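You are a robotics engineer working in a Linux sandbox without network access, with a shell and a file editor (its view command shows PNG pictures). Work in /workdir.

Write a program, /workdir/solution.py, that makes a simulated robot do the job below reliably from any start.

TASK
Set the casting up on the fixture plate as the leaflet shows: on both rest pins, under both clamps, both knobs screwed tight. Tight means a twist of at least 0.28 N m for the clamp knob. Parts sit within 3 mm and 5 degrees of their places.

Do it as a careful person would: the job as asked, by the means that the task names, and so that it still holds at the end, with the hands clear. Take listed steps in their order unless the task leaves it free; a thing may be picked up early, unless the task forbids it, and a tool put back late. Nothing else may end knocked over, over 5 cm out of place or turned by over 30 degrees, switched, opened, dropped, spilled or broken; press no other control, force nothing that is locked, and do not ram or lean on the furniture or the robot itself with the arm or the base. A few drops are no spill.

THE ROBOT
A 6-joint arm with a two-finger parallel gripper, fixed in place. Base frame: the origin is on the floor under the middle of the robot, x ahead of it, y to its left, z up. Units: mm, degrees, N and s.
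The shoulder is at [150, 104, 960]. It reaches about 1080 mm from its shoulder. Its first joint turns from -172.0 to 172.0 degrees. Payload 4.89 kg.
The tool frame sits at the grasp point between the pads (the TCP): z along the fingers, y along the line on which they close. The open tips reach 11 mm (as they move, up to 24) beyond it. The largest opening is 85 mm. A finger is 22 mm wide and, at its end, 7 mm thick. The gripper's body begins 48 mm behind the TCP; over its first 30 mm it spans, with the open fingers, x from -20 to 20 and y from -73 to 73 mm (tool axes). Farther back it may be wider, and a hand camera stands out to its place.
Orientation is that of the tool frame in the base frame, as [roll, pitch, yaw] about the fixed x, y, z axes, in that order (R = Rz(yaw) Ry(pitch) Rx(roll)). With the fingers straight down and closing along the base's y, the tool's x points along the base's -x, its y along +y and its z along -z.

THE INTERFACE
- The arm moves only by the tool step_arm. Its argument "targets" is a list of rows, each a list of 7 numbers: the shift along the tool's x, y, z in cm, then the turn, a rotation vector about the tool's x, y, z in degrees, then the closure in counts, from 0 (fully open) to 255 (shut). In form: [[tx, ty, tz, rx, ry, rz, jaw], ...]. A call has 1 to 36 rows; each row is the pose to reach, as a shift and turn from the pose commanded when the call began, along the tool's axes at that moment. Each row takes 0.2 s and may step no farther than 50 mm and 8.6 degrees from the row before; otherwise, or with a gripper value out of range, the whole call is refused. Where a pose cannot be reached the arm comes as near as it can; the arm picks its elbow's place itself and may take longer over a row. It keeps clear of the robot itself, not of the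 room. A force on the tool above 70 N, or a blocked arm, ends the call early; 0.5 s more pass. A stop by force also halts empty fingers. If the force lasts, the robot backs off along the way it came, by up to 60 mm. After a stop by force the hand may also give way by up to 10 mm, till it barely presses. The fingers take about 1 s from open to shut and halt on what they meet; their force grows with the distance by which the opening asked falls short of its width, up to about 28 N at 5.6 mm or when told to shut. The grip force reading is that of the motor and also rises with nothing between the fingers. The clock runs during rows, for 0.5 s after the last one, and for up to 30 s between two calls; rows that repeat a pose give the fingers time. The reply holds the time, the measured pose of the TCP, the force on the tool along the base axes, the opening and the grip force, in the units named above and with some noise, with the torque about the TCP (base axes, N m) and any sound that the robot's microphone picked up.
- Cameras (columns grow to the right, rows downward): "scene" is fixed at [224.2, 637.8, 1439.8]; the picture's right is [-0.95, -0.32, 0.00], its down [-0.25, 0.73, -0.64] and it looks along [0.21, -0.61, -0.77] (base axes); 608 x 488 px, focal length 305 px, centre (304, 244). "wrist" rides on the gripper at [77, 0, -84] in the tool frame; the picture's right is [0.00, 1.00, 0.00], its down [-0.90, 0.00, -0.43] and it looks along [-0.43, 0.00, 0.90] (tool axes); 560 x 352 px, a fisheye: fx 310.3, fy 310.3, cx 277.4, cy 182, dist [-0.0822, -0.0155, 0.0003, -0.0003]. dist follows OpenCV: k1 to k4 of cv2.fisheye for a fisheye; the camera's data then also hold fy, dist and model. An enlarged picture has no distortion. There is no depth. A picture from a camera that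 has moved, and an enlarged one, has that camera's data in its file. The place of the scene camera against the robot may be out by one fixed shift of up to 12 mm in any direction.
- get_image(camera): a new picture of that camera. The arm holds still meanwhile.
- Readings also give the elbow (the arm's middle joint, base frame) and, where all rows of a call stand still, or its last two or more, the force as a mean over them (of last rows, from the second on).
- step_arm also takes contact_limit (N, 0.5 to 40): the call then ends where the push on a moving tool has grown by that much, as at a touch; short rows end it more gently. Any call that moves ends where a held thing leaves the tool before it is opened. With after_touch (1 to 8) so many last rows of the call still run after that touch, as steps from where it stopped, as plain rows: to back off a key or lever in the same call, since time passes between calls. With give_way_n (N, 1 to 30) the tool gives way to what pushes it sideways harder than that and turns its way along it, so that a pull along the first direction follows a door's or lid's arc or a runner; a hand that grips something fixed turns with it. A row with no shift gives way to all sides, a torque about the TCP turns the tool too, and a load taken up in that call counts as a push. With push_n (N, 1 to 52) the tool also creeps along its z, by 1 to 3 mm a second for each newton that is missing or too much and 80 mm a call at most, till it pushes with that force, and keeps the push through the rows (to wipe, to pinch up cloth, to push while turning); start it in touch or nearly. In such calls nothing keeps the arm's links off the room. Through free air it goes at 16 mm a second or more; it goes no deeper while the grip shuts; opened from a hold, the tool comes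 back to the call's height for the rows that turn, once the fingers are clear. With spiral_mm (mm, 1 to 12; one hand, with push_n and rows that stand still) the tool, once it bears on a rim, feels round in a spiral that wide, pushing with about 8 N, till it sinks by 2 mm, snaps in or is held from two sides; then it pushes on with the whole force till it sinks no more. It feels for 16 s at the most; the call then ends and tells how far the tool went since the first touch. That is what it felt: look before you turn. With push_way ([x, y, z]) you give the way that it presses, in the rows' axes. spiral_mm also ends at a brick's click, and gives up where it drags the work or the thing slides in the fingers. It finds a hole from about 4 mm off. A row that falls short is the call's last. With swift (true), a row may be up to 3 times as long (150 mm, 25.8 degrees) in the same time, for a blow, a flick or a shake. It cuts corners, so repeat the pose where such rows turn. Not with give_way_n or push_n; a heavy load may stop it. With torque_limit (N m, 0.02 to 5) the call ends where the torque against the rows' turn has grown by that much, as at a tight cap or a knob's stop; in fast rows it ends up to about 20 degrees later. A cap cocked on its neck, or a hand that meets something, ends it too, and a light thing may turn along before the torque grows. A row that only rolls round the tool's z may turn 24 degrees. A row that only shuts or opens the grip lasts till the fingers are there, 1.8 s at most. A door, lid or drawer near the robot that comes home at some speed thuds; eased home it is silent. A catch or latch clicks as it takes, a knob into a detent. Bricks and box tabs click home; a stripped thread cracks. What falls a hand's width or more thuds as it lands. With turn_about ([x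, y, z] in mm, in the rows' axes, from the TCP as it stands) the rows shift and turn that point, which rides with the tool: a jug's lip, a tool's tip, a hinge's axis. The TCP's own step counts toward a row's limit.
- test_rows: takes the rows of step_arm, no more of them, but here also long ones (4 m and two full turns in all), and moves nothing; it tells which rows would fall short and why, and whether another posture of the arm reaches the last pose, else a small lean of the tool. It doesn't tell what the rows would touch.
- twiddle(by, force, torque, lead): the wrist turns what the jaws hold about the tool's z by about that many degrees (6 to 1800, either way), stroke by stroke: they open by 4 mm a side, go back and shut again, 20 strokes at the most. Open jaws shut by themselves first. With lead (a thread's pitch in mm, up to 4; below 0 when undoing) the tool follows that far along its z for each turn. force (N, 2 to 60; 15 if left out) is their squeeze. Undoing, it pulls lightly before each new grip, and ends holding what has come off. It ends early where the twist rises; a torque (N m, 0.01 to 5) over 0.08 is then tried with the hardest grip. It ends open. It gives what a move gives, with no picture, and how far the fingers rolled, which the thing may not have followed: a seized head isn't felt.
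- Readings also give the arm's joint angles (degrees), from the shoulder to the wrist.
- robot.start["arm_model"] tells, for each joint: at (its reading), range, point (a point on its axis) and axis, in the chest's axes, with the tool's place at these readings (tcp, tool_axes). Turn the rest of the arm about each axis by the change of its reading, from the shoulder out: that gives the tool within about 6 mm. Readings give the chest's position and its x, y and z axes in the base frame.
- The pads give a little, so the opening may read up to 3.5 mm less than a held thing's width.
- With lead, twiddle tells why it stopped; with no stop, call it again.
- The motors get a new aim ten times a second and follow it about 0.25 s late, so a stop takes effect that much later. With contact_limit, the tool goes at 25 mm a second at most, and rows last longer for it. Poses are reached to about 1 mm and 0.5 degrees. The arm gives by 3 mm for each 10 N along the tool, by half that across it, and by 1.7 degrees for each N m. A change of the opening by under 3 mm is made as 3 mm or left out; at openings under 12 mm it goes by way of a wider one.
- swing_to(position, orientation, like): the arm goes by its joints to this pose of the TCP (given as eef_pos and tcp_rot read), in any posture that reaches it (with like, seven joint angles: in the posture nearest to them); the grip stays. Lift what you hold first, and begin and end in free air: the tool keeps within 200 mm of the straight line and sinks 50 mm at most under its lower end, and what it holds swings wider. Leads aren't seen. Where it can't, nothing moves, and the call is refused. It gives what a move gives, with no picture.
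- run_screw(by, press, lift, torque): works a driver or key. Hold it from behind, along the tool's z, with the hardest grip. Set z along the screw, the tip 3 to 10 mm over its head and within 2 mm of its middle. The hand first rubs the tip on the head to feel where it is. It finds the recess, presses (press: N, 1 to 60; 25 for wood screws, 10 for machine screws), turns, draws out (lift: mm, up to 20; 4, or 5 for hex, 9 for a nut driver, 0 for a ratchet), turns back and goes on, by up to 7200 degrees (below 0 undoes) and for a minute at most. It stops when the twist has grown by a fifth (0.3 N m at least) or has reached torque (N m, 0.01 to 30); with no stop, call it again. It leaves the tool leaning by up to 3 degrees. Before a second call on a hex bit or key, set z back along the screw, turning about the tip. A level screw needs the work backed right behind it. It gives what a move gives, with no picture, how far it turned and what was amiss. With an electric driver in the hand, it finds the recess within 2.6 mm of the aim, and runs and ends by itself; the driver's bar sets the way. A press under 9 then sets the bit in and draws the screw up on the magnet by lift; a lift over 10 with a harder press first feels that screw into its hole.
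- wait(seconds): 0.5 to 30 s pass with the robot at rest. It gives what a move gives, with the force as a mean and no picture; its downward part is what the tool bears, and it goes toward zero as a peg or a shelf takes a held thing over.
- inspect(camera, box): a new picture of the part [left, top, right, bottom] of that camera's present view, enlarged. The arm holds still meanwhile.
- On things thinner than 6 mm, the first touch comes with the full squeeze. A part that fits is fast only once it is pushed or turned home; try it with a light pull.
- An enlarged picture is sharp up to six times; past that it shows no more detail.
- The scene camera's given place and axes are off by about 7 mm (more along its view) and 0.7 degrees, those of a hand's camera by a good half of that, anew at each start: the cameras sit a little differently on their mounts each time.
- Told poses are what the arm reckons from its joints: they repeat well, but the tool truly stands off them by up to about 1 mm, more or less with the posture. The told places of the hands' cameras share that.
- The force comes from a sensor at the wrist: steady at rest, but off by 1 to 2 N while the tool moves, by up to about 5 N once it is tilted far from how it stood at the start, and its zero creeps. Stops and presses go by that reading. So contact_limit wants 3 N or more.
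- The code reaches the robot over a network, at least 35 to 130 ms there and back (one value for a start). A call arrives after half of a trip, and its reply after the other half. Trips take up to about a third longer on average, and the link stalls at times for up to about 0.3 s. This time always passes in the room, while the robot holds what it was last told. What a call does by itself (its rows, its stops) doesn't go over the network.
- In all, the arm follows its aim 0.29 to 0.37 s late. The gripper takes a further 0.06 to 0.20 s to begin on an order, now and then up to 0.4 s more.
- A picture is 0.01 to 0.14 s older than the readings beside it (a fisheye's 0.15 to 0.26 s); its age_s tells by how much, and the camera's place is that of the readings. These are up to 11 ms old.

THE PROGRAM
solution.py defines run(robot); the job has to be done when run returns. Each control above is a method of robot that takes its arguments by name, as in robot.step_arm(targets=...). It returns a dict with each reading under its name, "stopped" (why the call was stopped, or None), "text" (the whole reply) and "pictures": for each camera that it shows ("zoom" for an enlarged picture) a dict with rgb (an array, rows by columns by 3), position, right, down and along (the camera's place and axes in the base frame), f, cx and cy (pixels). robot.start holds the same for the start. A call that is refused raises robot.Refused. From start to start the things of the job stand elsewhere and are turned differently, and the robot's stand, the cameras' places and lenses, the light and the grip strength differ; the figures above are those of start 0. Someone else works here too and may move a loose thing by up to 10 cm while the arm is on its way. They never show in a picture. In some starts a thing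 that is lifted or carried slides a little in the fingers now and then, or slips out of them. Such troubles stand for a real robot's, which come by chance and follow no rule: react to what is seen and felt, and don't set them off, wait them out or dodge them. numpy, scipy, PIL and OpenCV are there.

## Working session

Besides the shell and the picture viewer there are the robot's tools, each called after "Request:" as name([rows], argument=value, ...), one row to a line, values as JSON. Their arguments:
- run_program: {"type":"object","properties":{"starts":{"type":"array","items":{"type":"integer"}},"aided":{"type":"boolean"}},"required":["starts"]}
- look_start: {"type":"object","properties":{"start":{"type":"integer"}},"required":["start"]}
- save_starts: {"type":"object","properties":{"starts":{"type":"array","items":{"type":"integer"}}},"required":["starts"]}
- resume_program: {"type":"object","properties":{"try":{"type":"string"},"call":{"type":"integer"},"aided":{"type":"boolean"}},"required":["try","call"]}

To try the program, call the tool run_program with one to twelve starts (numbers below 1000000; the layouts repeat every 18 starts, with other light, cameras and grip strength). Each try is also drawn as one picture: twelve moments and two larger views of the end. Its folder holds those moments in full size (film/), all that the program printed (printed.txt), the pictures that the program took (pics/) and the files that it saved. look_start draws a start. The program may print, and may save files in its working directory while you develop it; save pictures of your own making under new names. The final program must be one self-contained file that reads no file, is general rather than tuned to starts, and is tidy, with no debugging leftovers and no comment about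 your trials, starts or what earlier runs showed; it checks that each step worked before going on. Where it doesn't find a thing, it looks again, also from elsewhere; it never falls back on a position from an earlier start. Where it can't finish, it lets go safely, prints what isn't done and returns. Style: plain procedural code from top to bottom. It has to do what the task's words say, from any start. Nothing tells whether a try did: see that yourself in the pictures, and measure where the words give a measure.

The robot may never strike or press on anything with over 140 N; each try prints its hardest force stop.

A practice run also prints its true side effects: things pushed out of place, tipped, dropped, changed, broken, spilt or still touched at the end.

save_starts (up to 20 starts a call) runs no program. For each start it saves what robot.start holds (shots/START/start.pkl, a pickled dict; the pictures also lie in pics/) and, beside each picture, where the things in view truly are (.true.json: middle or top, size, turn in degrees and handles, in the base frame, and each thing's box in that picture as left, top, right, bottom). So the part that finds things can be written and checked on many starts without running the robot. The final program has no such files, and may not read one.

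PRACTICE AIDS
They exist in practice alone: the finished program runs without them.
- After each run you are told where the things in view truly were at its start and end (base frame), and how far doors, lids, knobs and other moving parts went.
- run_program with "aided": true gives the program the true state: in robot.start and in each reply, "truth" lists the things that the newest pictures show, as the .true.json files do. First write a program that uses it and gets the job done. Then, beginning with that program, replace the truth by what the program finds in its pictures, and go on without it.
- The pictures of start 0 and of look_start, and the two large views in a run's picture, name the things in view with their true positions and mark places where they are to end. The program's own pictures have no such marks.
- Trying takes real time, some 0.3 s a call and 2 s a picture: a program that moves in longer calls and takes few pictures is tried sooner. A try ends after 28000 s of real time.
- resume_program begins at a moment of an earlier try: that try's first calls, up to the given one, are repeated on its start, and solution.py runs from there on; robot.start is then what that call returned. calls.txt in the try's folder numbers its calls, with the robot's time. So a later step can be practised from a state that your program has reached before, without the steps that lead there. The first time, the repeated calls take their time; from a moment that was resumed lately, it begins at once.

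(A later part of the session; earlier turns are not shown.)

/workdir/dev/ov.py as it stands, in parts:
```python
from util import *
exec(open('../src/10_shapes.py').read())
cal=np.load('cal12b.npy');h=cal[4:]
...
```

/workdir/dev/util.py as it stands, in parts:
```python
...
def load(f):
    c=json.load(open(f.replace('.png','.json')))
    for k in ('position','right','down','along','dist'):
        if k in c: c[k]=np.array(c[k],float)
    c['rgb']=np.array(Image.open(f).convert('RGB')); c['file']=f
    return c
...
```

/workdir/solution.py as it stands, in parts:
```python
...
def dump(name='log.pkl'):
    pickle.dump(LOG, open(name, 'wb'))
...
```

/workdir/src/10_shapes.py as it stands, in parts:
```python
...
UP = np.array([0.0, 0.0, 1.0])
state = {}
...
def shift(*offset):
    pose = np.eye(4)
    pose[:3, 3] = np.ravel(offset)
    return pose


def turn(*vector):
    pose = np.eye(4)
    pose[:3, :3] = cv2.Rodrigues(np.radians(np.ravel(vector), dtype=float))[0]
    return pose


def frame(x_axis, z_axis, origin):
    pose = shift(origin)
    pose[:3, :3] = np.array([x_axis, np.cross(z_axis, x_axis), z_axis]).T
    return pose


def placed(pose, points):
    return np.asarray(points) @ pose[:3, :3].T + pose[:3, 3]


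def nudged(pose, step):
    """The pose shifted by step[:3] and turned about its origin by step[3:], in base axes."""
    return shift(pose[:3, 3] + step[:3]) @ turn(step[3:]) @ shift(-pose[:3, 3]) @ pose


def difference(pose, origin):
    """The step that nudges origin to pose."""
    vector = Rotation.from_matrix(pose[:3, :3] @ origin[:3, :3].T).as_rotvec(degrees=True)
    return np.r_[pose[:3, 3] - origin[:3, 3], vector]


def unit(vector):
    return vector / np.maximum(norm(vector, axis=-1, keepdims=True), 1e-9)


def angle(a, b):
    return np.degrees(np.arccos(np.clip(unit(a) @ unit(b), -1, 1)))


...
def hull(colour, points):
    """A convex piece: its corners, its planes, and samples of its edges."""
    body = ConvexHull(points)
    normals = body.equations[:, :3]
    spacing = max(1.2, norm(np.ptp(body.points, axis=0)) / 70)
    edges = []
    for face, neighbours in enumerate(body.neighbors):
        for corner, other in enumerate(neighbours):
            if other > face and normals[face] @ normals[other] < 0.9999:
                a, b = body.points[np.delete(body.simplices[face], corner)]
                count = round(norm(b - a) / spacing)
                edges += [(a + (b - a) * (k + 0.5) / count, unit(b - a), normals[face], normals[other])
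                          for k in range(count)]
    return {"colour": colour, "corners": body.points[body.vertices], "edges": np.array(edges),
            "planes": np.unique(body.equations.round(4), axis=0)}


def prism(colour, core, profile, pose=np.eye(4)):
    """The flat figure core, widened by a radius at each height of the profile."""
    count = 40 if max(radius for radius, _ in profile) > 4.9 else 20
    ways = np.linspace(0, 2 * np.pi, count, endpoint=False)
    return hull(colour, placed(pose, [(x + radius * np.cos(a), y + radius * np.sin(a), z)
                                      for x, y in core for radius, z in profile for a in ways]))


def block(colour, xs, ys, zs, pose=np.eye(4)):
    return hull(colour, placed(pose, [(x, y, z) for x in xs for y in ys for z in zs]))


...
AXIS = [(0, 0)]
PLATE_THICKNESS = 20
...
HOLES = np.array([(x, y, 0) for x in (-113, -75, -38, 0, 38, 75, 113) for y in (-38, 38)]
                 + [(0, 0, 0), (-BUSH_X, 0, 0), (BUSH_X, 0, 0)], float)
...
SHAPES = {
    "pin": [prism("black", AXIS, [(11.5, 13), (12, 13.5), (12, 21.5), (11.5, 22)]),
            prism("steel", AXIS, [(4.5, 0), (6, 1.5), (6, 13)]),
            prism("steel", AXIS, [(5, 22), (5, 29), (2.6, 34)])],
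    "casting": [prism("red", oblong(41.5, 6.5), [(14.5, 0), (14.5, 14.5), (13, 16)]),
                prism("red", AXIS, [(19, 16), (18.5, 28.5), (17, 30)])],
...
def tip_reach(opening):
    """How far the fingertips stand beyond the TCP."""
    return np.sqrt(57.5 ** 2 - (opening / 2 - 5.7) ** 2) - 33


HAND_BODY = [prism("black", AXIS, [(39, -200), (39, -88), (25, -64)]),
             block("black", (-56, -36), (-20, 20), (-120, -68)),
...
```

View /workdir/dev/a.png

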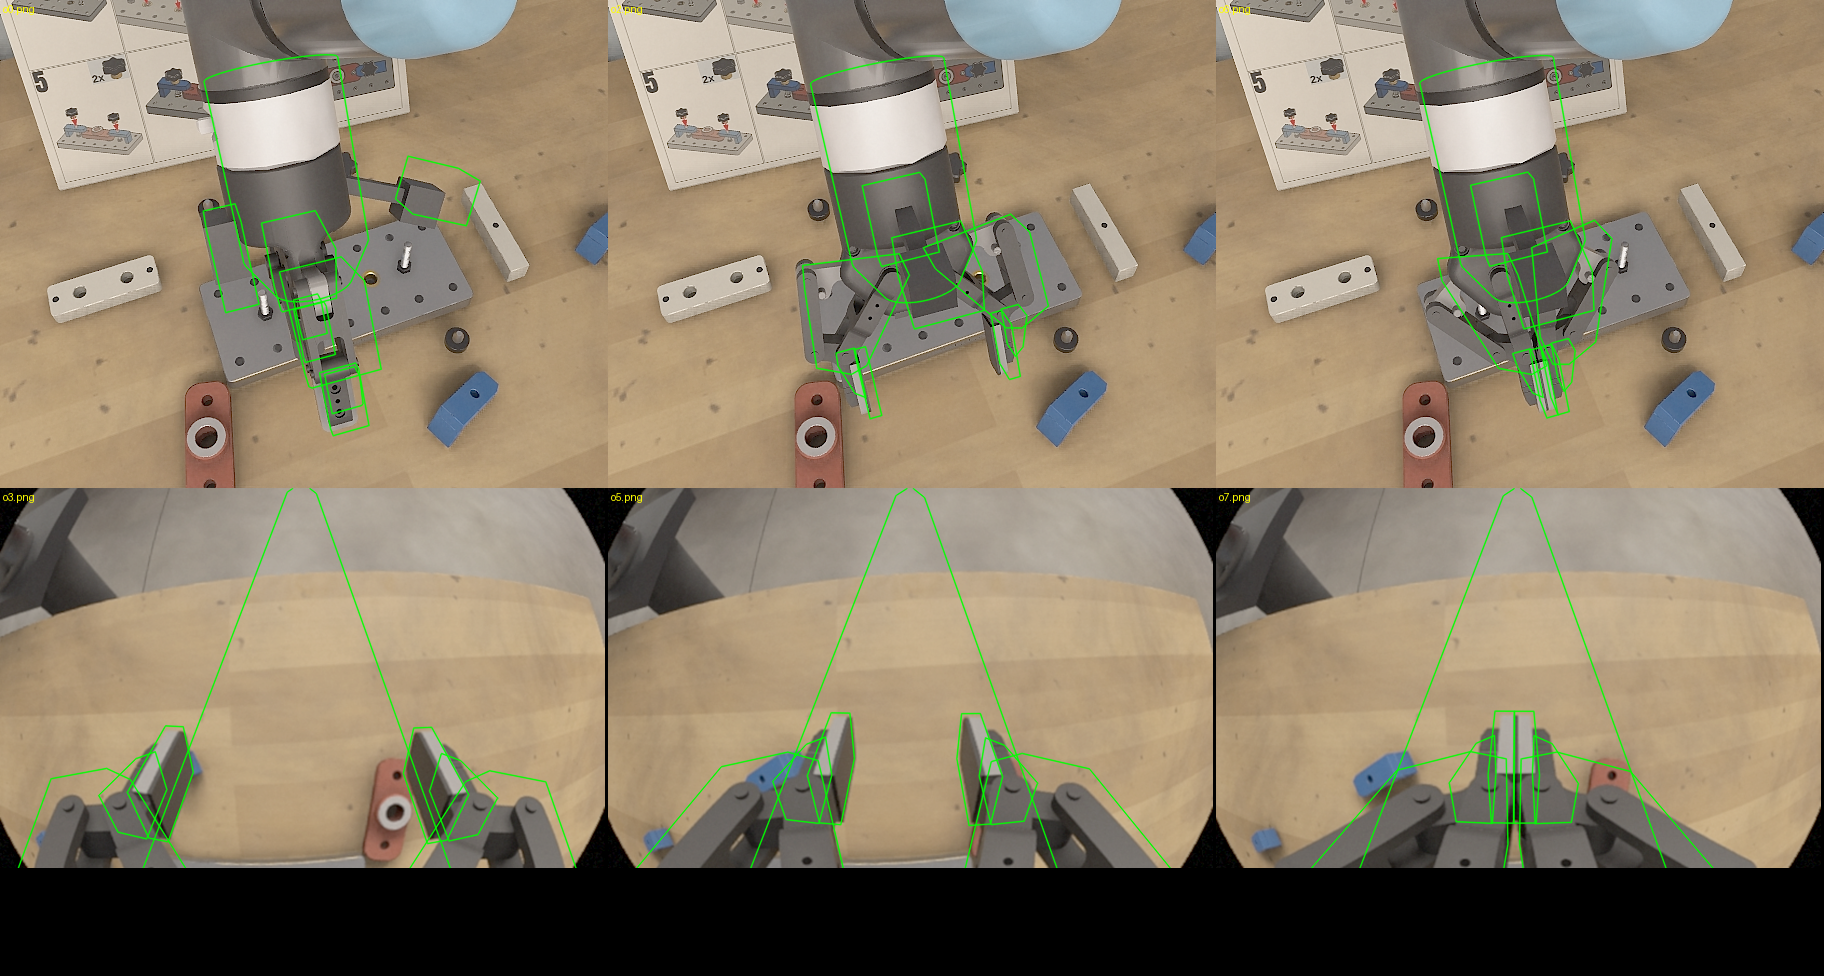

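```bash
cd /workdir/src; python3 - <<'E'
s=open('10_shapes.py').read()
a=s.index('HAND_BODY = ')
s=s[:a]+'''CAMERA = frame([0, 1, 0], [-0.4305, 0, 0.9026], [78, 0, -84])
HAND_BODY = [prism("black", AXIS, [(39, -145), (39, -88), (25, -64)]),
             block("black", (-56, -36), (-20, 20), (-120, -66)),
             block("black", (-17, 17), (-20, 20), (-24, 18), CAMERA)]
ARM_LINK = [prism("grey", AXIS, [(35, -58), (52, -35), (52, 100)])]
BENCH = [block("wood", (-2000, 2000), (-2000, 2000), (-700, 0))]


@lru_cache(maxsize=None)
def finger_shape(opening):
    inner, tip = opening / 2, tip_reach(opening)
    sections = [(11, [(inner, tip), (inner + 7.3, tip), (inner + 7.3, tip - 38), (inner, tip - 38)]),
                (9, [(inner + 7, tip - 5), (inner + 12, tip - 12), (inner + 29, tip - 46),
                     (inner + 7, tip - 46)]),
                (19.5, [(inner + 2, tip - 41), (inner + 12, tip - 38), (inner + 31, tip - 48),
                        (min(69, inner + 58), -88), (8, -80)])]
    return [hull("black", [(x, side * y, z) for x in (-half, half) for y, z in figure])
            for half, figure in sections for side in (-1, 1)]


def solid(shape, pose, sweep=None):
    """The pieces of a shape at a pose; with sweep, drawn out along that shift."""
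    pieces = []
    for piece in shape:
        corners = placed(pose, piece["corners"])
        middle, radius = placed(pose, piece["middle"]), piece["radius"]
        if sweep is not None:
            corners = np.r_[corners, corners + sweep]
            middle, radius = middle + sweep / 2, radius + norm(sweep) / 2
        normals = piece["planes"][:, :3] @ pose[:3, :3].T
        pieces.append({"colour": piece["colour"], "corners": corners, "middle": middle,
                       "radius": radius, "axes": pose[:3, :3].T, "normals": normals,
                       "offsets": piece["planes"][:, 3] - normals @ pose[:3, 3]})
    return pieces


def gap(pieces, others, enough=30):
    """The least distance between two sets of pieces, up to enough; below 0 where they overlap."""
    least = enough
    middles = np.array([b["middle"] for b in others])
    radii = np.array([b["radius"] for b in others])
    for a in pieces:
        for index in np.flatnonzero(norm(middles - a["middle"], axis=1) - radii - a["radius"] < least):
            b = others[index]
            if ((a["corners"] @ b["normals"].T).min(0) + b["offsets"]).max() >= least:
                continue
            crossed = np.cross(a["axes"][:, None], b["axes"]).reshape(9, 3)
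            axes = np.r_[a["normals"], b["normals"], unit(crossed[norm(crossed, axis=1) > 0.05])].T
            on_a, on_b = a["corners"] @ axes, b["corners"] @ axes
            least = min(least, max((on_a.min(0) - on_b.max(0)).max(), (on_b.min(0) - on_a.max(0)).max()))
    return least


def ray_entry(piece, eye, points, margin):
    """At what share of the way from the eye to each point the ray enters the piece; inf if never."""
    entry = np.full(len(points), np.inf)
    rays = points - eye
    near = norm(np.cross(unit(rays), piece["middle"] - eye), axis=1) < piece["radius"] + margin
    slopes = rays[near] @ piece["normals"].T + 1e-12
    crossings = -(piece["normals"] @ eye + piece["offsets"] - margin) / slopes
    first = np.where(slopes < 0, crossings, 0).max(1)
    last = np.where(slopes > 0, crossings, np.inf).min(1)
    entry[near] = np.where(first < last, first, np.inf)
    return entry


def surroundings(*without):
    """The pieces of all that is known to be on the bench."""
    return [piece for thing in state["things"] if not any(thing is other for other in without)
            for piece in solid(SHAPES[thing["kind"]], thing["pose"])]


def obstacles(*without):
    return surroundings(*without) + solid(BENCH, shift(0, 0, state["bench"]))


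'''
s=s.replace('''    spacing = max(1.2, norm(np.ptp(body.points, axis=0)) / 70)
''','''    middle = (body.min_bound + body.max_bound) / 2
    radius = norm(body.points - middle, axis=1).max()
    spacing = max(1.2, radius / 35)
''').replace('''"planes": np.unique(body.equations.round(4), axis=0)}''','''"planes": np.unique(body.equations.round(4), axis=0), "middle": middle, "radius": radius}''')
open('10_shapes.py','w').write(s)
E
cat > 20_arm.py <<'E'
# --------------------------------------------------------------------- arm

UPPER_ARM, FOREARM, WRIST_ASIDE, WRIST_LINK, WRIST_TO_TCP = 425, 392, 134, 100, 242
JOINT_LOW = np.array([-165, -60, 0, 14, -20, 25, -168])
JOINT_HIGH = np.array([165, 105, 0, 152, 215, 155, 168])
WIDE_OPEN, SHUT = 85, 0


class Setback(Exception):
    """A step went wrong, and the bench has to be looked at again."""


def note(reply):
    """Keeps the readings of a reply."""
    tool = shift(reply["eef_pos"])
    tool[:3, :3] = Rotation.from_euler("xyz", reply["tcp_rot"], degrees=True).as_matrix()
    state.update(tool=tool, reply=reply)
    return reply


def wrist_axes(position, pointing):
    """The wrist's place from the shoulder, the first joint's angle, and the wrist's two axes."""
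    wrist = position - WRIST_TO_TCP * pointing - state["shoulder"]
    heading = np.arctan2(wrist[1], wrist[0]) - np.arcsin(WRIST_ASIDE / max(norm(wrist[:2]), WRIST_ASIDE))
    aside = np.array([-np.sin(heading), np.cos(heading), 0])
    return wrist, heading, aside, unit(np.cross(pointing, aside))


def posture(tool):
    """The joint angles that give a tool pose with the elbow up."""
    pointing = tool[:3, 2]
    wrist, heading, aside, link = wrist_axes(tool[:3, 3], pointing)
    ahead = np.cross(aside, UP)
    out, height = (wrist - WRIST_LINK * link) @ np.array([ahead, UP]).T
    bend = np.clip((out ** 2 + height ** 2 - UPPER_ARM ** 2 - FOREARM ** 2) / (2 * UPPER_ARM * FOREARM), -1, 1)
    elbow = np.arccos(bend)
    shoulder = np.arctan2(out, height) - np.arctan2(FOREARM * np.sin(elbow), UPPER_ARM + FOREARM * bend)
    pitch = shoulder + elbow - np.arctan2(-link[2], link @ ahead)
    roll = np.arctan2(tool[:3, 0] @ np.cross(link, pointing), -tool[:3, 0] @ link)
    return np.degrees([heading, shoulder, 0, elbow, pitch, np.arccos(pointing @ aside), roll])


def reachable(tool):
    joints = posture(tool)
    return np.all(joints >= JOINT_LOW) and np.all(joints <= JOINT_HIGH)


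def tool_pose(position, pointing, roll):
    """The tool pose with the given angle of the last joint."""
    return frame(-wrist_axes(position, pointing)[3], pointing, position) @ turn(0, 0, roll)


def arm_solid(tool):
    """The wrist and the forearm at a tool pose."""
    wrist, _, aside, link = wrist_axes(tool[:3, 3], tool[:3, 2])
    slope = np.radians(posture(tool)[[1, 3]].sum())
    back = -np.sin(slope) * np.cross(aside, UP) - np.cos(slope) * UP
    wrist = wrist + state["shoulder"]
    knee = wrist - WRIST_LINK * link
    end = knee - WRIST_ASIDE * aside
    links = [(link, tool[:3, 2], wrist), (aside, link, knee), (link, aside, end)]
    links += [(aside, back, end + back * length) for length in (60, 200)]
    return [piece for axes in links for piece in solid(ARM_LINK, frame(*axes))]


def fingers_now(tool):
    return solid(finger_shape(round(state["reply"]["grip_width"])), tool)


def moving_solid(tool):
    """All that moves with the tool."""
    pieces = fingers_now(tool) + solid(HAND_BODY, tool) + arm_solid(tool)
    if state["held"]:
        pieces += solid(SHAPES[state["held"]["kind"]], tool @ state["held"]["in_hand"])
    return pieces


def stretch(start, end, mm, degrees):
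    """Evenly spaced poses from start to end, along which the last joint stays in its range."""
    rolls = posture(start)[6], posture(end)[6]
    count = int(norm(end[:3, 3] - start[:3, 3]) / mm) + 1
    while True:
        blends = [(start + (end - start) * k / count, np.interp(k, (0, count), rolls))
                  for k in range(count + 1)]
        poses = [tool_pose(blend[:3, 3], unit(blend[:3, 2]), roll) for blend, roll in blends]
        largest = max(norm(difference(a, b)[3:]) for a, b in zip(poses, poses[1:]))
        if largest <= degrees or count > 200:
            return poses[1:]
        count = int(count * largest / degrees) + 1


def follow(robot, poses, **options):
    """Sends the poses as rows, and returns why the arm stopped early, if it did."""
    jaw = float(np.clip(255 - 3 * state["opening"], 0, 255))
    for first in range(0, len(poses), 20):
        origin = inv(state["tool"])
        steps = [difference(origin @ pose, np.eye(4)) for pose in poses[first:first + 20]]
        rows = [[*(step[:3] / 10).tolist(), *step[3:].tolist(), jaw] for step in steps]
        stopped = note(robot.step_arm(targets=rows, **options))["stopped"]
        if stopped:
            return stopped
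    return None


def move(robot, target, mm=25, **options):
    """Goes straight to the target."""
    return follow(robot, stretch(state["tool"], target, mm, 6.5) + [target], **options)


def set_fingers(robot, opening):
    state["opening"] = opening
    follow(robot, [state["tool"]] * 3)


def travel(robot, target):
    """Goes to the target through free air, by the lowest way that keeps clear of everything."""
    start, others = state["tool"], obstacles()
    inward = unit((state["shoulder"] - (start[:3, 3] + target[:3, 3]) / 2) * [1, 1, 0])
    low = min(start[2, 3], target[2, 3])
    ends = [gap(moving_solid(pose), others) - 2 for pose in (start, target)]
    for pull in (0, 60, 120, 200):
        for rise in (0, 20, 40, 60, 80, 110, 150, 200):
            tops = [shift(pull * inward + max(0, low + rise - pose[2, 3]) * UP) @ pose
                    for pose in (start, target)]
            legs = [(start, tops[0], min(ends[0], 14)), (tops[0], tops[1], min(max(ends), 14)),
                    (tops[1], target, min(ends[1], 14))]
            legs = [leg for leg in legs if not np.allclose(leg[0], leg[1])]
            if all(posture(pose)[3] > 8 and gap(moving_solid(pose), others, need) >= need
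                   for a, b, need in legs for pose in stretch(a, b, 14, 12)):
                pace = 25 if state["held"] else 40
                poses = [pose for a, b, _ in legs for pose in stretch(a, b, pace, 7) + [b]]
                stopped = follow(robot, poses + [target] * 2)
                if stopped:
                    raise Setback(stopped)
                return
    raise Setback("no clear way for the arm")


E
cat > 30_camera.py <<'E'
# ----------------------------------------------------------------- cameras

def picture_from(reply, name, on_hand):
    picture = dict(reply["pictures"][name], on_hand=on_hand)
    axes = np.array([picture["right"], picture["down"], picture["along"]]).T
    picture["told"] = shift(picture["position"])
    picture["told"][:3, :3] = Rotation.from_matrix(axes).as_matrix()
    picture["smooth"] = cv2.GaussianBlur(np.asarray(picture["rgb"], np.float32), (0, 0), 1.0)
    picture["fingers"] = fingers_now(state["tool"]) if on_hand else []
    return picture


def camera_pose(picture):
    return picture["told"] @ state["mount"] if picture["on_hand"] else picture["told"]


def project(picture, points):
    """The pixels at which points appear."""
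    local = placed(inv(camera_pose(picture)), points)
    if picture.get("model") == "fisheye":
        aside = np.maximum(norm(local[..., :2], axis=-1), 1e-9)
        off_axis = np.minimum(np.arctan2(aside, local[..., 2]), 1.45)
        scale = off_axis * np.polyval([*picture["dist"][::-1], 1], off_axis ** 2) / aside
    else:
        scale = 1 / np.maximum(local[..., 2], 1)
    focal = [picture["f"], picture.get("fy", picture["f"])]
    return local[..., :2] * scale[..., None] * focal + [picture["cx"] - 0.5, picture["cy"] - 0.5]


def rays(picture, pixels):
    """The directions in which pixels look."""
    flat = (np.asarray(pixels) + 0.5 - [picture["cx"], picture["cy"]]) / picture["f"]
    if picture.get("model") == "fisheye":
        angles = np.linspace(0, 1.45, 300)
        bent = angles * np.polyval([*picture["dist"][::-1], 1], angles ** 2)
        flat = unit(flat) * np.tan(np.interp(norm(flat, axis=-1, keepdims=True), bent, angles))
    return unit(np.insert(flat, 2, 1, axis=-1)) @ camera_pose(picture)[:3, :3].T


def on_level(picture, pixels, height):
    """The points at a height that pixels show."""
    eye, ways = camera_pose(picture)[:3, 3], rays(picture, pixels)
    return eye + ways * (height - eye[2]) / np.minimum(ways[..., 2:], -0.01)


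def in_frame(picture, pixels, border=0):
    size = np.array(picture["smooth"].shape[1::-1])
    return np.all((pixels >= border) & (pixels <= size - 1 - border), axis=-1)


def sample(image, pixels):
    return cv2.remap(image, pixels.astype(np.float32), None, cv2.INTER_CUBIC, borderMode=cv2.BORDER_REPLICATE)


def wide_picture(robot):
    state["lens"] = picture_from(robot.get_image(camera="wrist"), "wrist", True)
    return state["lens"]


def close_picture(robot, point, radius):
    """An enlarged picture of the space round a point."""
    lens = dict(state["lens"], told=state["tool"] @ CAMERA)
    size = np.array(lens["smooth"].shape[1::-1])
    half = np.clip(lens["f"] * radius / norm(point - lens["told"][:3, 3]), 47, size[1] / 2)
    middle = np.clip(project(lens, point), half, size - half)
    box = np.r_[middle - half, middle + half].round().astype(int).tolist()
    return picture_from(robot.inspect(camera="wrist", box=box), "zoom", True)


def viewpoint(point, distance, roll, tilt):
    """The tool pose whose camera looks at the point. At roll 0 the camera is on the robot's side."""
    inward = unit((state["shoulder"] - point) * [1, 1, 0])
    tool = frame(inward, -UP, point) @ turn(0, 0, roll) @ turn(0, tilt, 0)
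    return tool @ shift(-placed(CAMERA, [0, 0, distance]))


def outline_mask(picture, pieces, scale=1.0):
    """The pixels that pieces cover, in the picture shrunk by scale."""
    mask = np.zeros([round(side * scale) for side in picture["smooth"].shape[:2]], np.uint8)
    for piece in pieces:
        pixels = (np.clip(project(picture, piece["corners"]), -1e4, 1e4) + 0.5) * scale - 0.5
        cv2.fillConvexPoly(mask, cv2.convexHull((pixels * 16).astype(np.int32)), 1, shift=4)
    return mask


E
cat > 40_plate.py <<'E'
# ------------------------------------------------------------------- plate

USUAL_BENCH_HEIGHT = 745


def plate_guesses(picture):
    """Places where a grey oblong of the plate's size lies on wood, the likeliest first."""
    cell = 6
    steps = np.arange(-1100, 1100, cell)
    grid = np.stack(np.broadcast_arrays(steps[None], steps[:, None], state["bench"] + 15.0), axis=-1)
    pixels = project(picture, grid)
    red, green, blue = np.moveaxis(np.log(np.maximum(sample(picture["smooth"], pixels), 0) + 4), -1, 0)
    seen = in_frame(picture, pixels)
    wood = seen & (red - blue > 0.38) & (red - green > 0.03) & (red - green < 0.55)
    grey = seen & (abs(red - blue) < 0.38) & (abs(red - green) < 0.2)
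    along, across = np.meshgrid(*[np.arange(-34, 35) * cell] * 2)
    scores = np.zeros(seen.shape)
    for heading in np.radians(np.arange(0, 180, 10)):
        x = abs(along * np.cos(heading) + across * np.sin(heading))
        y = abs(across * np.cos(heading) - along * np.sin(heading))
        outside = np.maximum(x - 130, y - 55)
        shares = [cv2.filter2D(mask.astype(np.float32), -1, (zone / zone.sum()).astype(np.float32))
                  for mask, zone in ((grey, outside < -5), (wood, (outside > 12) & (outside < 50)))]
        scores = np.maximum(scores, shares[0] * shares[1])
    distance = norm(grid[..., :2] - state["shoulder"][:2], axis=-1)
    scores[(distance < 350) | (distance > 950)] = 0
    guesses = []
    while len(guesses) < 3 and scores.max() > 0.25:
        guesses.append(grid.reshape(-1, 3)[scores.argmax()])
        scores[norm(grid - guesses[-1], axis=-1) < 150] = 0
    return guesses


def plate_by_holes(picture):
    """The plate's pose from the pattern of its holes, or None."""
    grey = picture["smooth"].mean(2)
    eye, height = camera_pose(picture)[:3, 3], state["bench"] + PLATE_THICKNESS
    size = int(18 * picture["f"] / (eye[2] - height)) | 1
    around = cv2.morphologyEx(grey, cv2.MORPH_CLOSE, cv2.getStructuringElement(cv2.MORPH_ELLIPSE, (size, size)))
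    _, _, stats, middles = cv2.connectedComponentsWithStats((grey < 0.78 * around).astype(np.uint8))
    round_spots = (stats[:, 4] > 0.55 * stats[:, 2] * stats[:, 3]) & (stats[:, 4] > 0.03 * size ** 2)
    spots = on_level(picture, middles[round_spots & (stats[:, 4] < size ** 2)], height)[:, :2] @ [1, 1j]
    pattern = HOLES[:, :2] @ [1, 1j]
    best, most = None, 10
    for a in spots:
        for b in spots[abs(abs(spots - a) / 76 - 1) < 0.3]:
            for column in np.unique(HOLES[:, 0]):
                misses = abs(((a + b) / 2 + (pattern - column) * (b - a) / 76j)[:, None] - spots)
                met = misses.min(1) < 3.5
                if met.sum() > most:
                    best, most = np.polyfit(pattern[met], spots[misses.argmin(1)[met]], 1), met.sum()
    if best is None:
        return None
    middle = eye + ([best[1].real, best[1].imag, height] - eye) / abs(best[0])
    pose = shift(middle) @ turn(0, 0, np.angle(best[0], deg=True))
    return pose if pose[:3, 1] @ (middle - state["shoulder"]) > 0 else pose @ turn(0, 0, 180)


def hole_sightings(picture, plate, search):
    """The plate's holes whose rims show clearly, and the pixels of their middles."""
    ways = np.linspace(0, 2 * np.pi, 32, endpoint=False)
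    ring = np.c_[np.cos(ways), np.sin(ways), np.zeros(32)]
    holes, pixels = [], []
    for hole in HOLES:
        brass = hole[1] == 0 and hole[0] != 0
        radius = 10 if brass else 4.5
        radii = radius + np.arange(-search, search, 0.05)
        spokes = project(picture, placed(plate, hole + ring[:, None] * radii[:, None]))
        values = sample(picture["smooth"], spokes) @ ([-1, 0, 1] if brass else [1, 1, 1])
        rim = radii[np.gradient(cv2.blur(values, (7, 1)), axis=1).argmax(1)]
        circle = np.linalg.lstsq(ring + UP, rim, rcond=None)[0]
        if (in_frame(picture, spokes).all() and abs(circle[2] - radius) < 0.25 * search
                and np.std((ring + UP) @ circle - rim) < 0.11 * search):
            holes.append(hole)
            pixels.append(project(picture, placed(plate, hole + circle * [1, 1, 0])))
    return np.reshape(holes, (-1, 3)), np.reshape(pixels, (-1, 2))


def find_plate(robot):
    """Looks for the plate where the scene camera suggests it, and then all round the robot."""
    ahead = unit((state["tool"][:3, 3] - state["shoulder"]) * [1, 1, 0])
    for heading in (None, None, 0, 45, 90, -45, -90):
        if heading is None:
            guesses = plate_guesses(picture_from(robot.get_image(camera="scene"), "scene", False))
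        else:
            guesses = [placed(turn(0, 0, heading), 650 * ahead) + state["bench"] * UP]
        for guess in guesses:
            for _ in range(2):
                views = [viewpoint(guess, 450, 0, tilt) for tilt in (0, -8, -16, -24)]
                views = [view for view in views if reachable(view)]
                if not views or move(robot, views[0], 40):
                    break
                note(robot.wait(seconds=0.5))
                plate = plate_by_holes(close_picture(robot, guess, 175))
                if plate is not None:
                    return plate
                nearby = plate_guesses(wide_picture(robot))
                if not nearby:
                    break
                guess = nearby[0]
    raise Setback("the fixture plate wasn't found")


def calibrate(robot, plate):
    """Finds the plate's pose together with the way the hand's camera sits on its mount."""
    middle = plate["pose"][:3, 3]
    pictures = []
    for roll, tilt in ((-60, 20), (-130, 0), (0, -15), (65, 0), (135, 15)):
        views = [viewpoint(middle, distance, roll, tilt * share)
                 for distance in (270, 240) for share in (1, 0.5, 0)]
        for view in [view for view in views if reachable(view)][:1]:
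            travel(robot, view)
            pictures.append(close_picture(robot, middle, 125))
    first_guess = plate["pose"]

    def misfit(values):
        state["mount"] = nudged(np.eye(4), values[:6])
        plate["pose"] = nudged(first_guess, np.insert(values[6:], 3, [0, 0]))
        return np.concatenate([(project(picture, placed(plate["pose"], holes)) - pixels).ravel()
                               for picture, holes, pixels in sightings]
                              + [values[:6] / [20, 20, 20, 2, 2, 2], values[6:] / 100])

    own_poses = [(picture, plate_by_holes(picture)) for picture in pictures]
    sightings = [(picture, *hole_sightings(picture, pose, 2)) for picture, pose in own_poses if pose is not None]
    values = least_squares(misfit, np.zeros(10), loss="soft_l1", f_scale=0.3).x
    misfit(values)
    sightings = [(picture, *hole_sightings(picture, plate["pose"], 1.6)) for picture in pictures]
    errors = misfit(least_squares(misfit, values, loss="soft_l1", f_scale=0.3).x)
    debug("calibration", difference(state["mount"], np.eye(4)), plate["pose"][:3, 3], [len(s[1]) for s in sightings], errors.std())  # DEBUG
    if sum(len(holes) >= 6 for _, holes, _ in sightings) < 3 or np.median(abs(errors)) > 0.8:
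        raise Setback("the plate's holes weren't seen clearly")
    state["bench"] = plate["pose"][2, 3] - PLATE_THICKNESS


E
cat > ../dev/lib.py <<'E'
import glob,pickle,json,sys,time
from PIL import Image
for _f in sorted(glob.glob('/workdir/src/[0-9]*.py')): exec(compile(open(_f).read(),_f,'exec'))
np.set_printoptions(precision=2,suppress=True,linewidth=200)
debug=print
def mont(ims,cols,name='a.png',sc=1):
    ims=[cv2.resize(i,None,fx=sc,fy=sc,interpolation=cv2.INTER_AREA) if sc!=1 else i for i in ims]
    w=max(i.shape[1] for i in ims);h=max(i.shape[0] for i in ims)
    M=np.zeros((h*((len(ims)+cols-1)//cols),w*cols,3),np.uint8)
    for k,i in enumerate(ims): M[k//cols*h:k//cols*h+i.shape[0],k%cols*w:k%cols*w+i.shape[1]]=i
    Image.fromarray(M).save('/workdir/dev/'+name)
def txt(im,t,at=(5,22),s=.7): cv2.putText(im,str(t),tuple(int(a) for a in at),0,s,(255,255,0),2 if s>.55 else 1);return im
def draw(pic,items,gamma=.7):
    im=(255*(pic['rgb']/255)**gamma).astype(np.uint8)
    for k,T in items:
        for p in SHAPES[k]:
            uv=project(pic,placed(T,p['corners']))
            if abs(uv).max()<2500: cv2.polylines(im,[cv2.convexHull((uv*16).astype(np.int32))],True,(0,255,0),1,cv2.LINE_AA,4)
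    return im
state.update(shoulder=np.array([60,0,960.]),bench=745,mount=np.eye(4),held=None,things=[])
E
cd ../dev; cat > t_guess.py <<'E'
from lib import *
ims=[]
for s in range(18):
    d=pickle.load(open(f'../shots/{s}/start.pkl','rb'));note(d)
    p=picture_from(d,'scene',False);t=time.time();g=plate_guesses(p)
    im=p['rgb'].copy()
    for i,x in enumerate(g): txt(im,i,project(p,x)+[-7,7])
    ims.append(im); print(s,np.array(g)[:,:2].ravel(),round(time.time()-t,1), abs(posture(state['tool'])-d['joint angles']).max().round(1))
mont(ims,6,sc=.52)
E
python3 t_guess.py
```

```text
0 [586. 328. 706. 238. 682. 568.] 0.3 0.0
1 [100. 640. 124. 898. 250. 664.] 0.3 0.1
2 [640. 280. 760. 532. 748. 172.] 0.3 0.1
3 [ 310.  592. -428.  730. -452.  580.] 0.3 0.0
4 [ 448.  418. -140.  808.  484.  670.] 0.3 0.0
5 [ 250.  640. -482.  580. -476.  430.] 0.3 0.0
6 [616. 268. 844. 388. 712. 514.] 0.3 0.1
7 [ 316.  616. -404.  424.  466.  616.] 0.3 0.1
8 [ 154.  634. -554.  646.  304.  652.] 0.3 0.0
9 [ 484. -476.  106. -398.  640. -692.] 0.3 0.1
10 [352. 652. 502. 670. 220. 898.] 0.3 0.1
11 [424. 532. 646. 724. 478. 754.] 0.3 0.0
12 [ 562.  556.  886.  424.  562. -182.] 0.3 0.1
13 [226. 646. 190. 850. -26. 862.] 0.3 0.0
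14 [622. 460. 742. 370. 772. 628.] 0.3 0.1
15 [574. 472. 478. 592. 802. 568.] 0.3 0.1
16 [604. 256. 748. 508. 724. 166.] 0.3 0.1
17 [484. 472. 130. 898. 574. 352.] 0.3 0.1
```

View /workdir/dev/a.png

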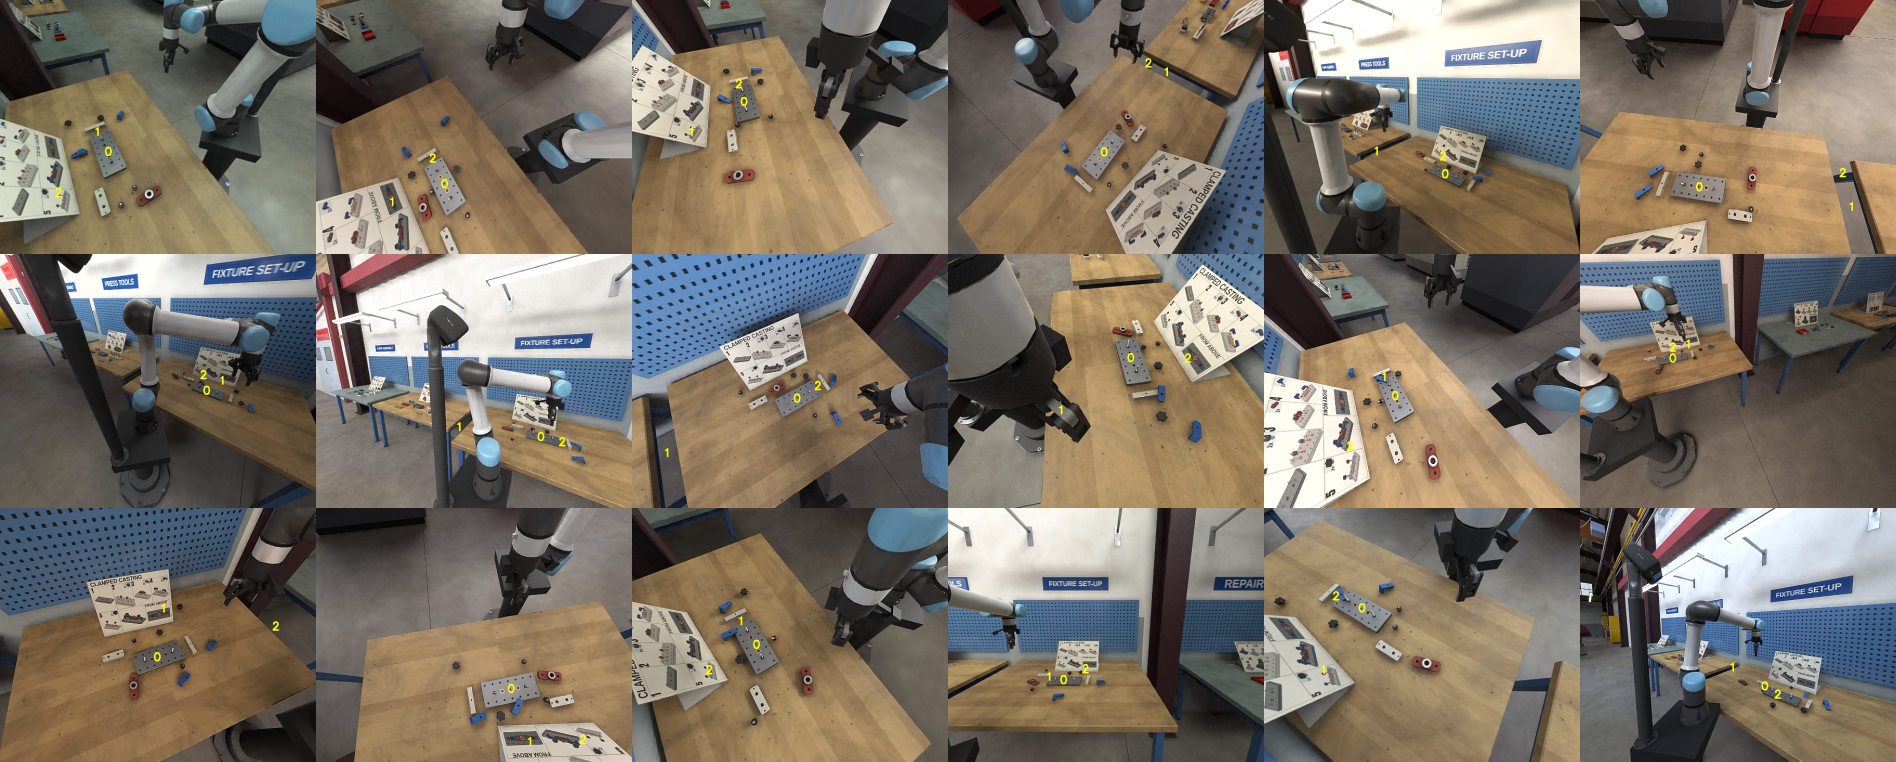

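```bash
cd /workdir; df -h . | tail -1; cat > dev/dbg.py <<'E'
import pickle as _pk
np.set_printoptions(precision=2, suppress=True, linewidth=200)
LOG = []
def debug(*a):
    print("[%.0f]" % state["reply"].get("time", 0), *a, file=open("debug.txt", "a"))
def keep(tag, **k):
    def strip(v):
        if isinstance(v, dict): return {a: strip(b) for a, b in v.items() if a not in ("smooth", "tints")}
        if isinstance(v, (list, tuple)): return [strip(b) for b in v]
        return v.copy() if isinstance(v, np.ndarray) else v
    with open("log.pkl", "ab") as f:
        _pk.dump(dict(strip(k), tag=tag, state=strip({a: b for a, b in state.items() if a != "lens"})), f)
E
cat > dev/run_data.py <<'E'
def run(robot):
    start = robot.start
    state.update(shoulder=np.add(start["chest position"], start["arm_model"]["point"][0]), bench=USUAL_BENCH_HEIGHT,
                 mount=np.eye(4), held=None, things=[], opening=WIDE_OPEN)
    note(start)
    state["lens"] = picture_from(start, "wrist", True)
    plate = {"kind": "plate", "pose": find_plate(robot)}
    state["bench"] = plate["pose"][2, 3] - PLATE_THICKNESS
    debug(plate["pose"][:3, 3])
    state["things"].append(plate)
    calibrate(robot, plate)
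    truth = {tuple(t["centre"]): t for t in start["truth"]}
    pics = []
    for x in (-230, 0, 230):
        p = placed(plate["pose"], [x, 60, -20])
        v = [v for v in [viewpoint(p, 450, 0, t) for t in (10, 5, 0, -5, -10, -15, -20, -25)] if reachable(v)][0]
        travel(robot, v)
        r = robot.get_image(camera="wrist")
        truth.update({tuple(t["centre"]): t for t in r["truth"]})
        pics.append(picture_from(r, "wrist", True))
    keep("wide", pics=pics, truth=list(truth.values()))
    for t in truth.values():
        if t["name"] == "leaflet":
            state["things"].append({"kind": "leaflet", "pose": shift(*t["centre"][:2], state["bench"]) @ turn(0, 0, t["yaw"]) @ shift(0, -96.5, 0)})
            debug("leaflet", difference(inv(plate["pose"]) @ state["things"][-1]["pose"], np.eye(4)))
    if len(state["things"]) == 1:
        state["things"].append({"kind": "leaflet", "pose": plate["pose"] @ shift(-50, 180, -20)})
    for t in truth.values():
        if t["name"] == "leaflet": continue
        p = np.array(t["centre"])
        vs = [viewpoint(p, 230, r, ti) for r in range(-150, 151, 30) for ti in (-20, -5, 10)]
        vs = [v for v in vs if reachable(v) and gap(moving_solid(v), obstacles()) >= 30]
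        pics = []; ways = []
        for k in range(2):
            vs.sort(key=lambda v: norm(difference(v, state["tool"])[3:]) + sum(10 * max(0, 50 - angle((v @ CAMERA)[:3, 2], w)) for w in ways))
            travel(robot, vs[0]); ways.append((vs[0] @ CAMERA)[:3, 2])
            pics.append(close_picture(robot, p, 75 if "cast" in t["name"] else 55))
        keep("close", pics=pics, truth=t)
E
cat src/[0-9]*.py dev/dbg.py dev/run_data.py > solution.py
```

```text
/dev/vda        252G  1.5G   80G   2% /
```

Request:
run_program(starts=[4,10,17], aided=true)

```text
start 4: the program ran to its end; ended at 90 s after 50 calls; force stops 0; side effects: none; picture: runs/006_start4/film.png
truly, at the start (base frame, mm): bearing casting middle [294.0, 765.0, 757.0], turned 124.0 degrees; rest pin middle [327.0, 500.0, 759.0], turned -51.0 degrees; heel clamp middle [794.0, 457.0, 750.0], turned -105.0 degrees; rest pin middle [585.0, 475.0, 754.0], turned -17.0 degrees; heel clamp middle [684.0, 363.0, 761.0], turned 3.0 degrees; clamp knob middle [627.0, 443.0, 756.0], turned -1.0 degrees; clamp knob middle [519.0, 526.0, 756.0], turned -119.0 degrees
truly, at the end (base frame, mm): bearing casting middle [294.0, 765.0, 757.0], turned 124.0 degrees; rest pin middle [327.0, 500.0, 759.0], turned -51.0 degrees; heel clamp middle [794.0, 457.0, 750.0], turned -105.0 degrees; rest pin middle [585.0, 475.0, 754.0], turned -17.0 degrees; heel clamp middle [684.0, 363.0, 761.0], turned 3.0 degrees; clamp knob middle [627.0, 443.0, 756.0], turned -1.0 degrees; clamp knob middle [519.0, 526.0, 756.0], turned -119.0 degrees; leaflet middle [619.0, 662.0, 875.0], turned -42.0 degrees

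start 10: the program ran to its end; ended at 85 s after 50 calls; force stops 0; side effects: none; picture: runs/006_start10/film.png
truly, at the start (base frame, mm): bearing casting middle [28.0, 612.0, 753.0], turned 163.0 degrees; rest pin middle [260.0, 783.0, 755.0], turned -95.0 degrees; heel clamp middle [644.0, 836.0, 746.0], turned 178.0 degrees; rest pin middle [369.0, 729.0, 751.0], turned 115.0 degrees; heel clamp middle [493.0, 680.0, 755.0], turned 46.0 degrees; clamp knob middle [396.0, 790.0, 752.0], turned 3.0 degrees; clamp knob middle [496.0, 582.0, 752.0], turned 105.0 degrees
truly, at the end (base frame, mm): bearing casting middle [28.0, 612.0, 753.0], turned 163.0 degrees; rest pin middle [260.0, 783.0, 755.0], turned -95.0 degrees; heel clamp middle [644.0, 836.0, 746.0], turned 178.0 degrees; rest pin middle [369.0, 729.0, 751.0], turned 115.0 degrees; heel clamp middle [493.0, 680.0, 755.0], turned 46.0 degrees; clamp knob middle [396.0, 790.0, 752.0], turned 3.0 degrees; clamp knob middle [496.0, 582.0, 752.0], turned 105.0 degrees; leaflet middle [297.0, 946.0, 871.0], turned 1.0 degrees

start 17: the program ran to its end; ended at 85 s after 50 calls; force stops 0; side effects: none; picture: runs/006_start17/film.png
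truly, at the start (base frame, mm): bearing casting middle [266.0, 533.0, 762.0], turned -48.0 degrees; rest pin middle [443.0, 396.0, 764.0], turned 20.0 degrees; heel clamp middle [775.0, 392.0, 755.0], turned -117.0 degrees; rest pin middle [685.0, 477.0, 764.0], turned -5.0 degrees; heel clamp middle [858.0, 263.0, 755.0], turned 83.0 degrees; clamp knob middle [687.0, 185.0, 761.0], turned -121.0 degrees; clamp knob middle [500.0, 210.0, 761.0], turned 139.0 degrees; leaflet middle [735.0, 614.0, 880.0], turned -35.0 degrees
truly, at the end (base frame, mm): bearing casting middle [266.0, 533.0, 762.0], turned -48.0 degrees; rest pin middle [443.0, 396.0, 764.0], turned 20.0 degrees; heel clamp middle [775.0, 392.0, 755.0], turned -117.0 degrees; rest pin middle [685.0, 477.0, 764.0], turned -5.0 degrees; heel clamp middle [858.0, 263.0, 755.0], turned 83.0 degrees; clamp knob middle [687.0, 185.0, 761.0], turned -121.0 degrees; clamp knob middle [500.0, 210.0, 761.0], turned 139.0 degrees
```

```bash
cd /workdir; tail -n 20 runs/00[6-8]*/debug.txt
```

```text
==> runs/006_start10/debug.txt <==
[4] [362.7  645.52 757.58]
[24] calibration [-0.03  6.21  1.54 -0.13  0.17 -0.05] [364.26 652.54 758.28] [9, 8, 4, 8, 10] 0.22278937657480788
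[36] leaflet [-55.09 200.16 -20.     0.     0.    -2.02]

==> runs/006_start17/debug.txt <==
[4] [541.07 360.29 768.93]
[24] calibration [-1.6   4.04  3.76  0.09  0.19 -0.35] [576.56 343.24 767.67] [15, 12, 6, 9, 11] 0.1704486100809012
[36] leaflet [-16.16 217.07 -20.     0.     0.    -2.47]

==> runs/006_start4/debug.txt <==
[4] [478.51 436.52 756.69]
[25] calibration [-2.54  2.16 -5.14 -0.    0.05 -0.24] [480.15 434.24 762.27] [15, 11, 10, 13, 15] 0.2080259058290374
[38] leaflet [-47.87 166.07 -20.     0.     0.    -0.47]
```

```bash
cd /workdir; python3 - <<'E'
s=open('src/40_plate.py').read()
s=s.replace('''    first_guess = plate["pose"]
''','''    keep("calib", pics=pictures)  # DEBUG
    first_guess = plate["pose"]
''')
open('src/40_plate.py','w').write(s)
E
cat src/[0-9]*.py dev/dbg.py dev/run_data.py > solution.py
```

```text
(no output)
```

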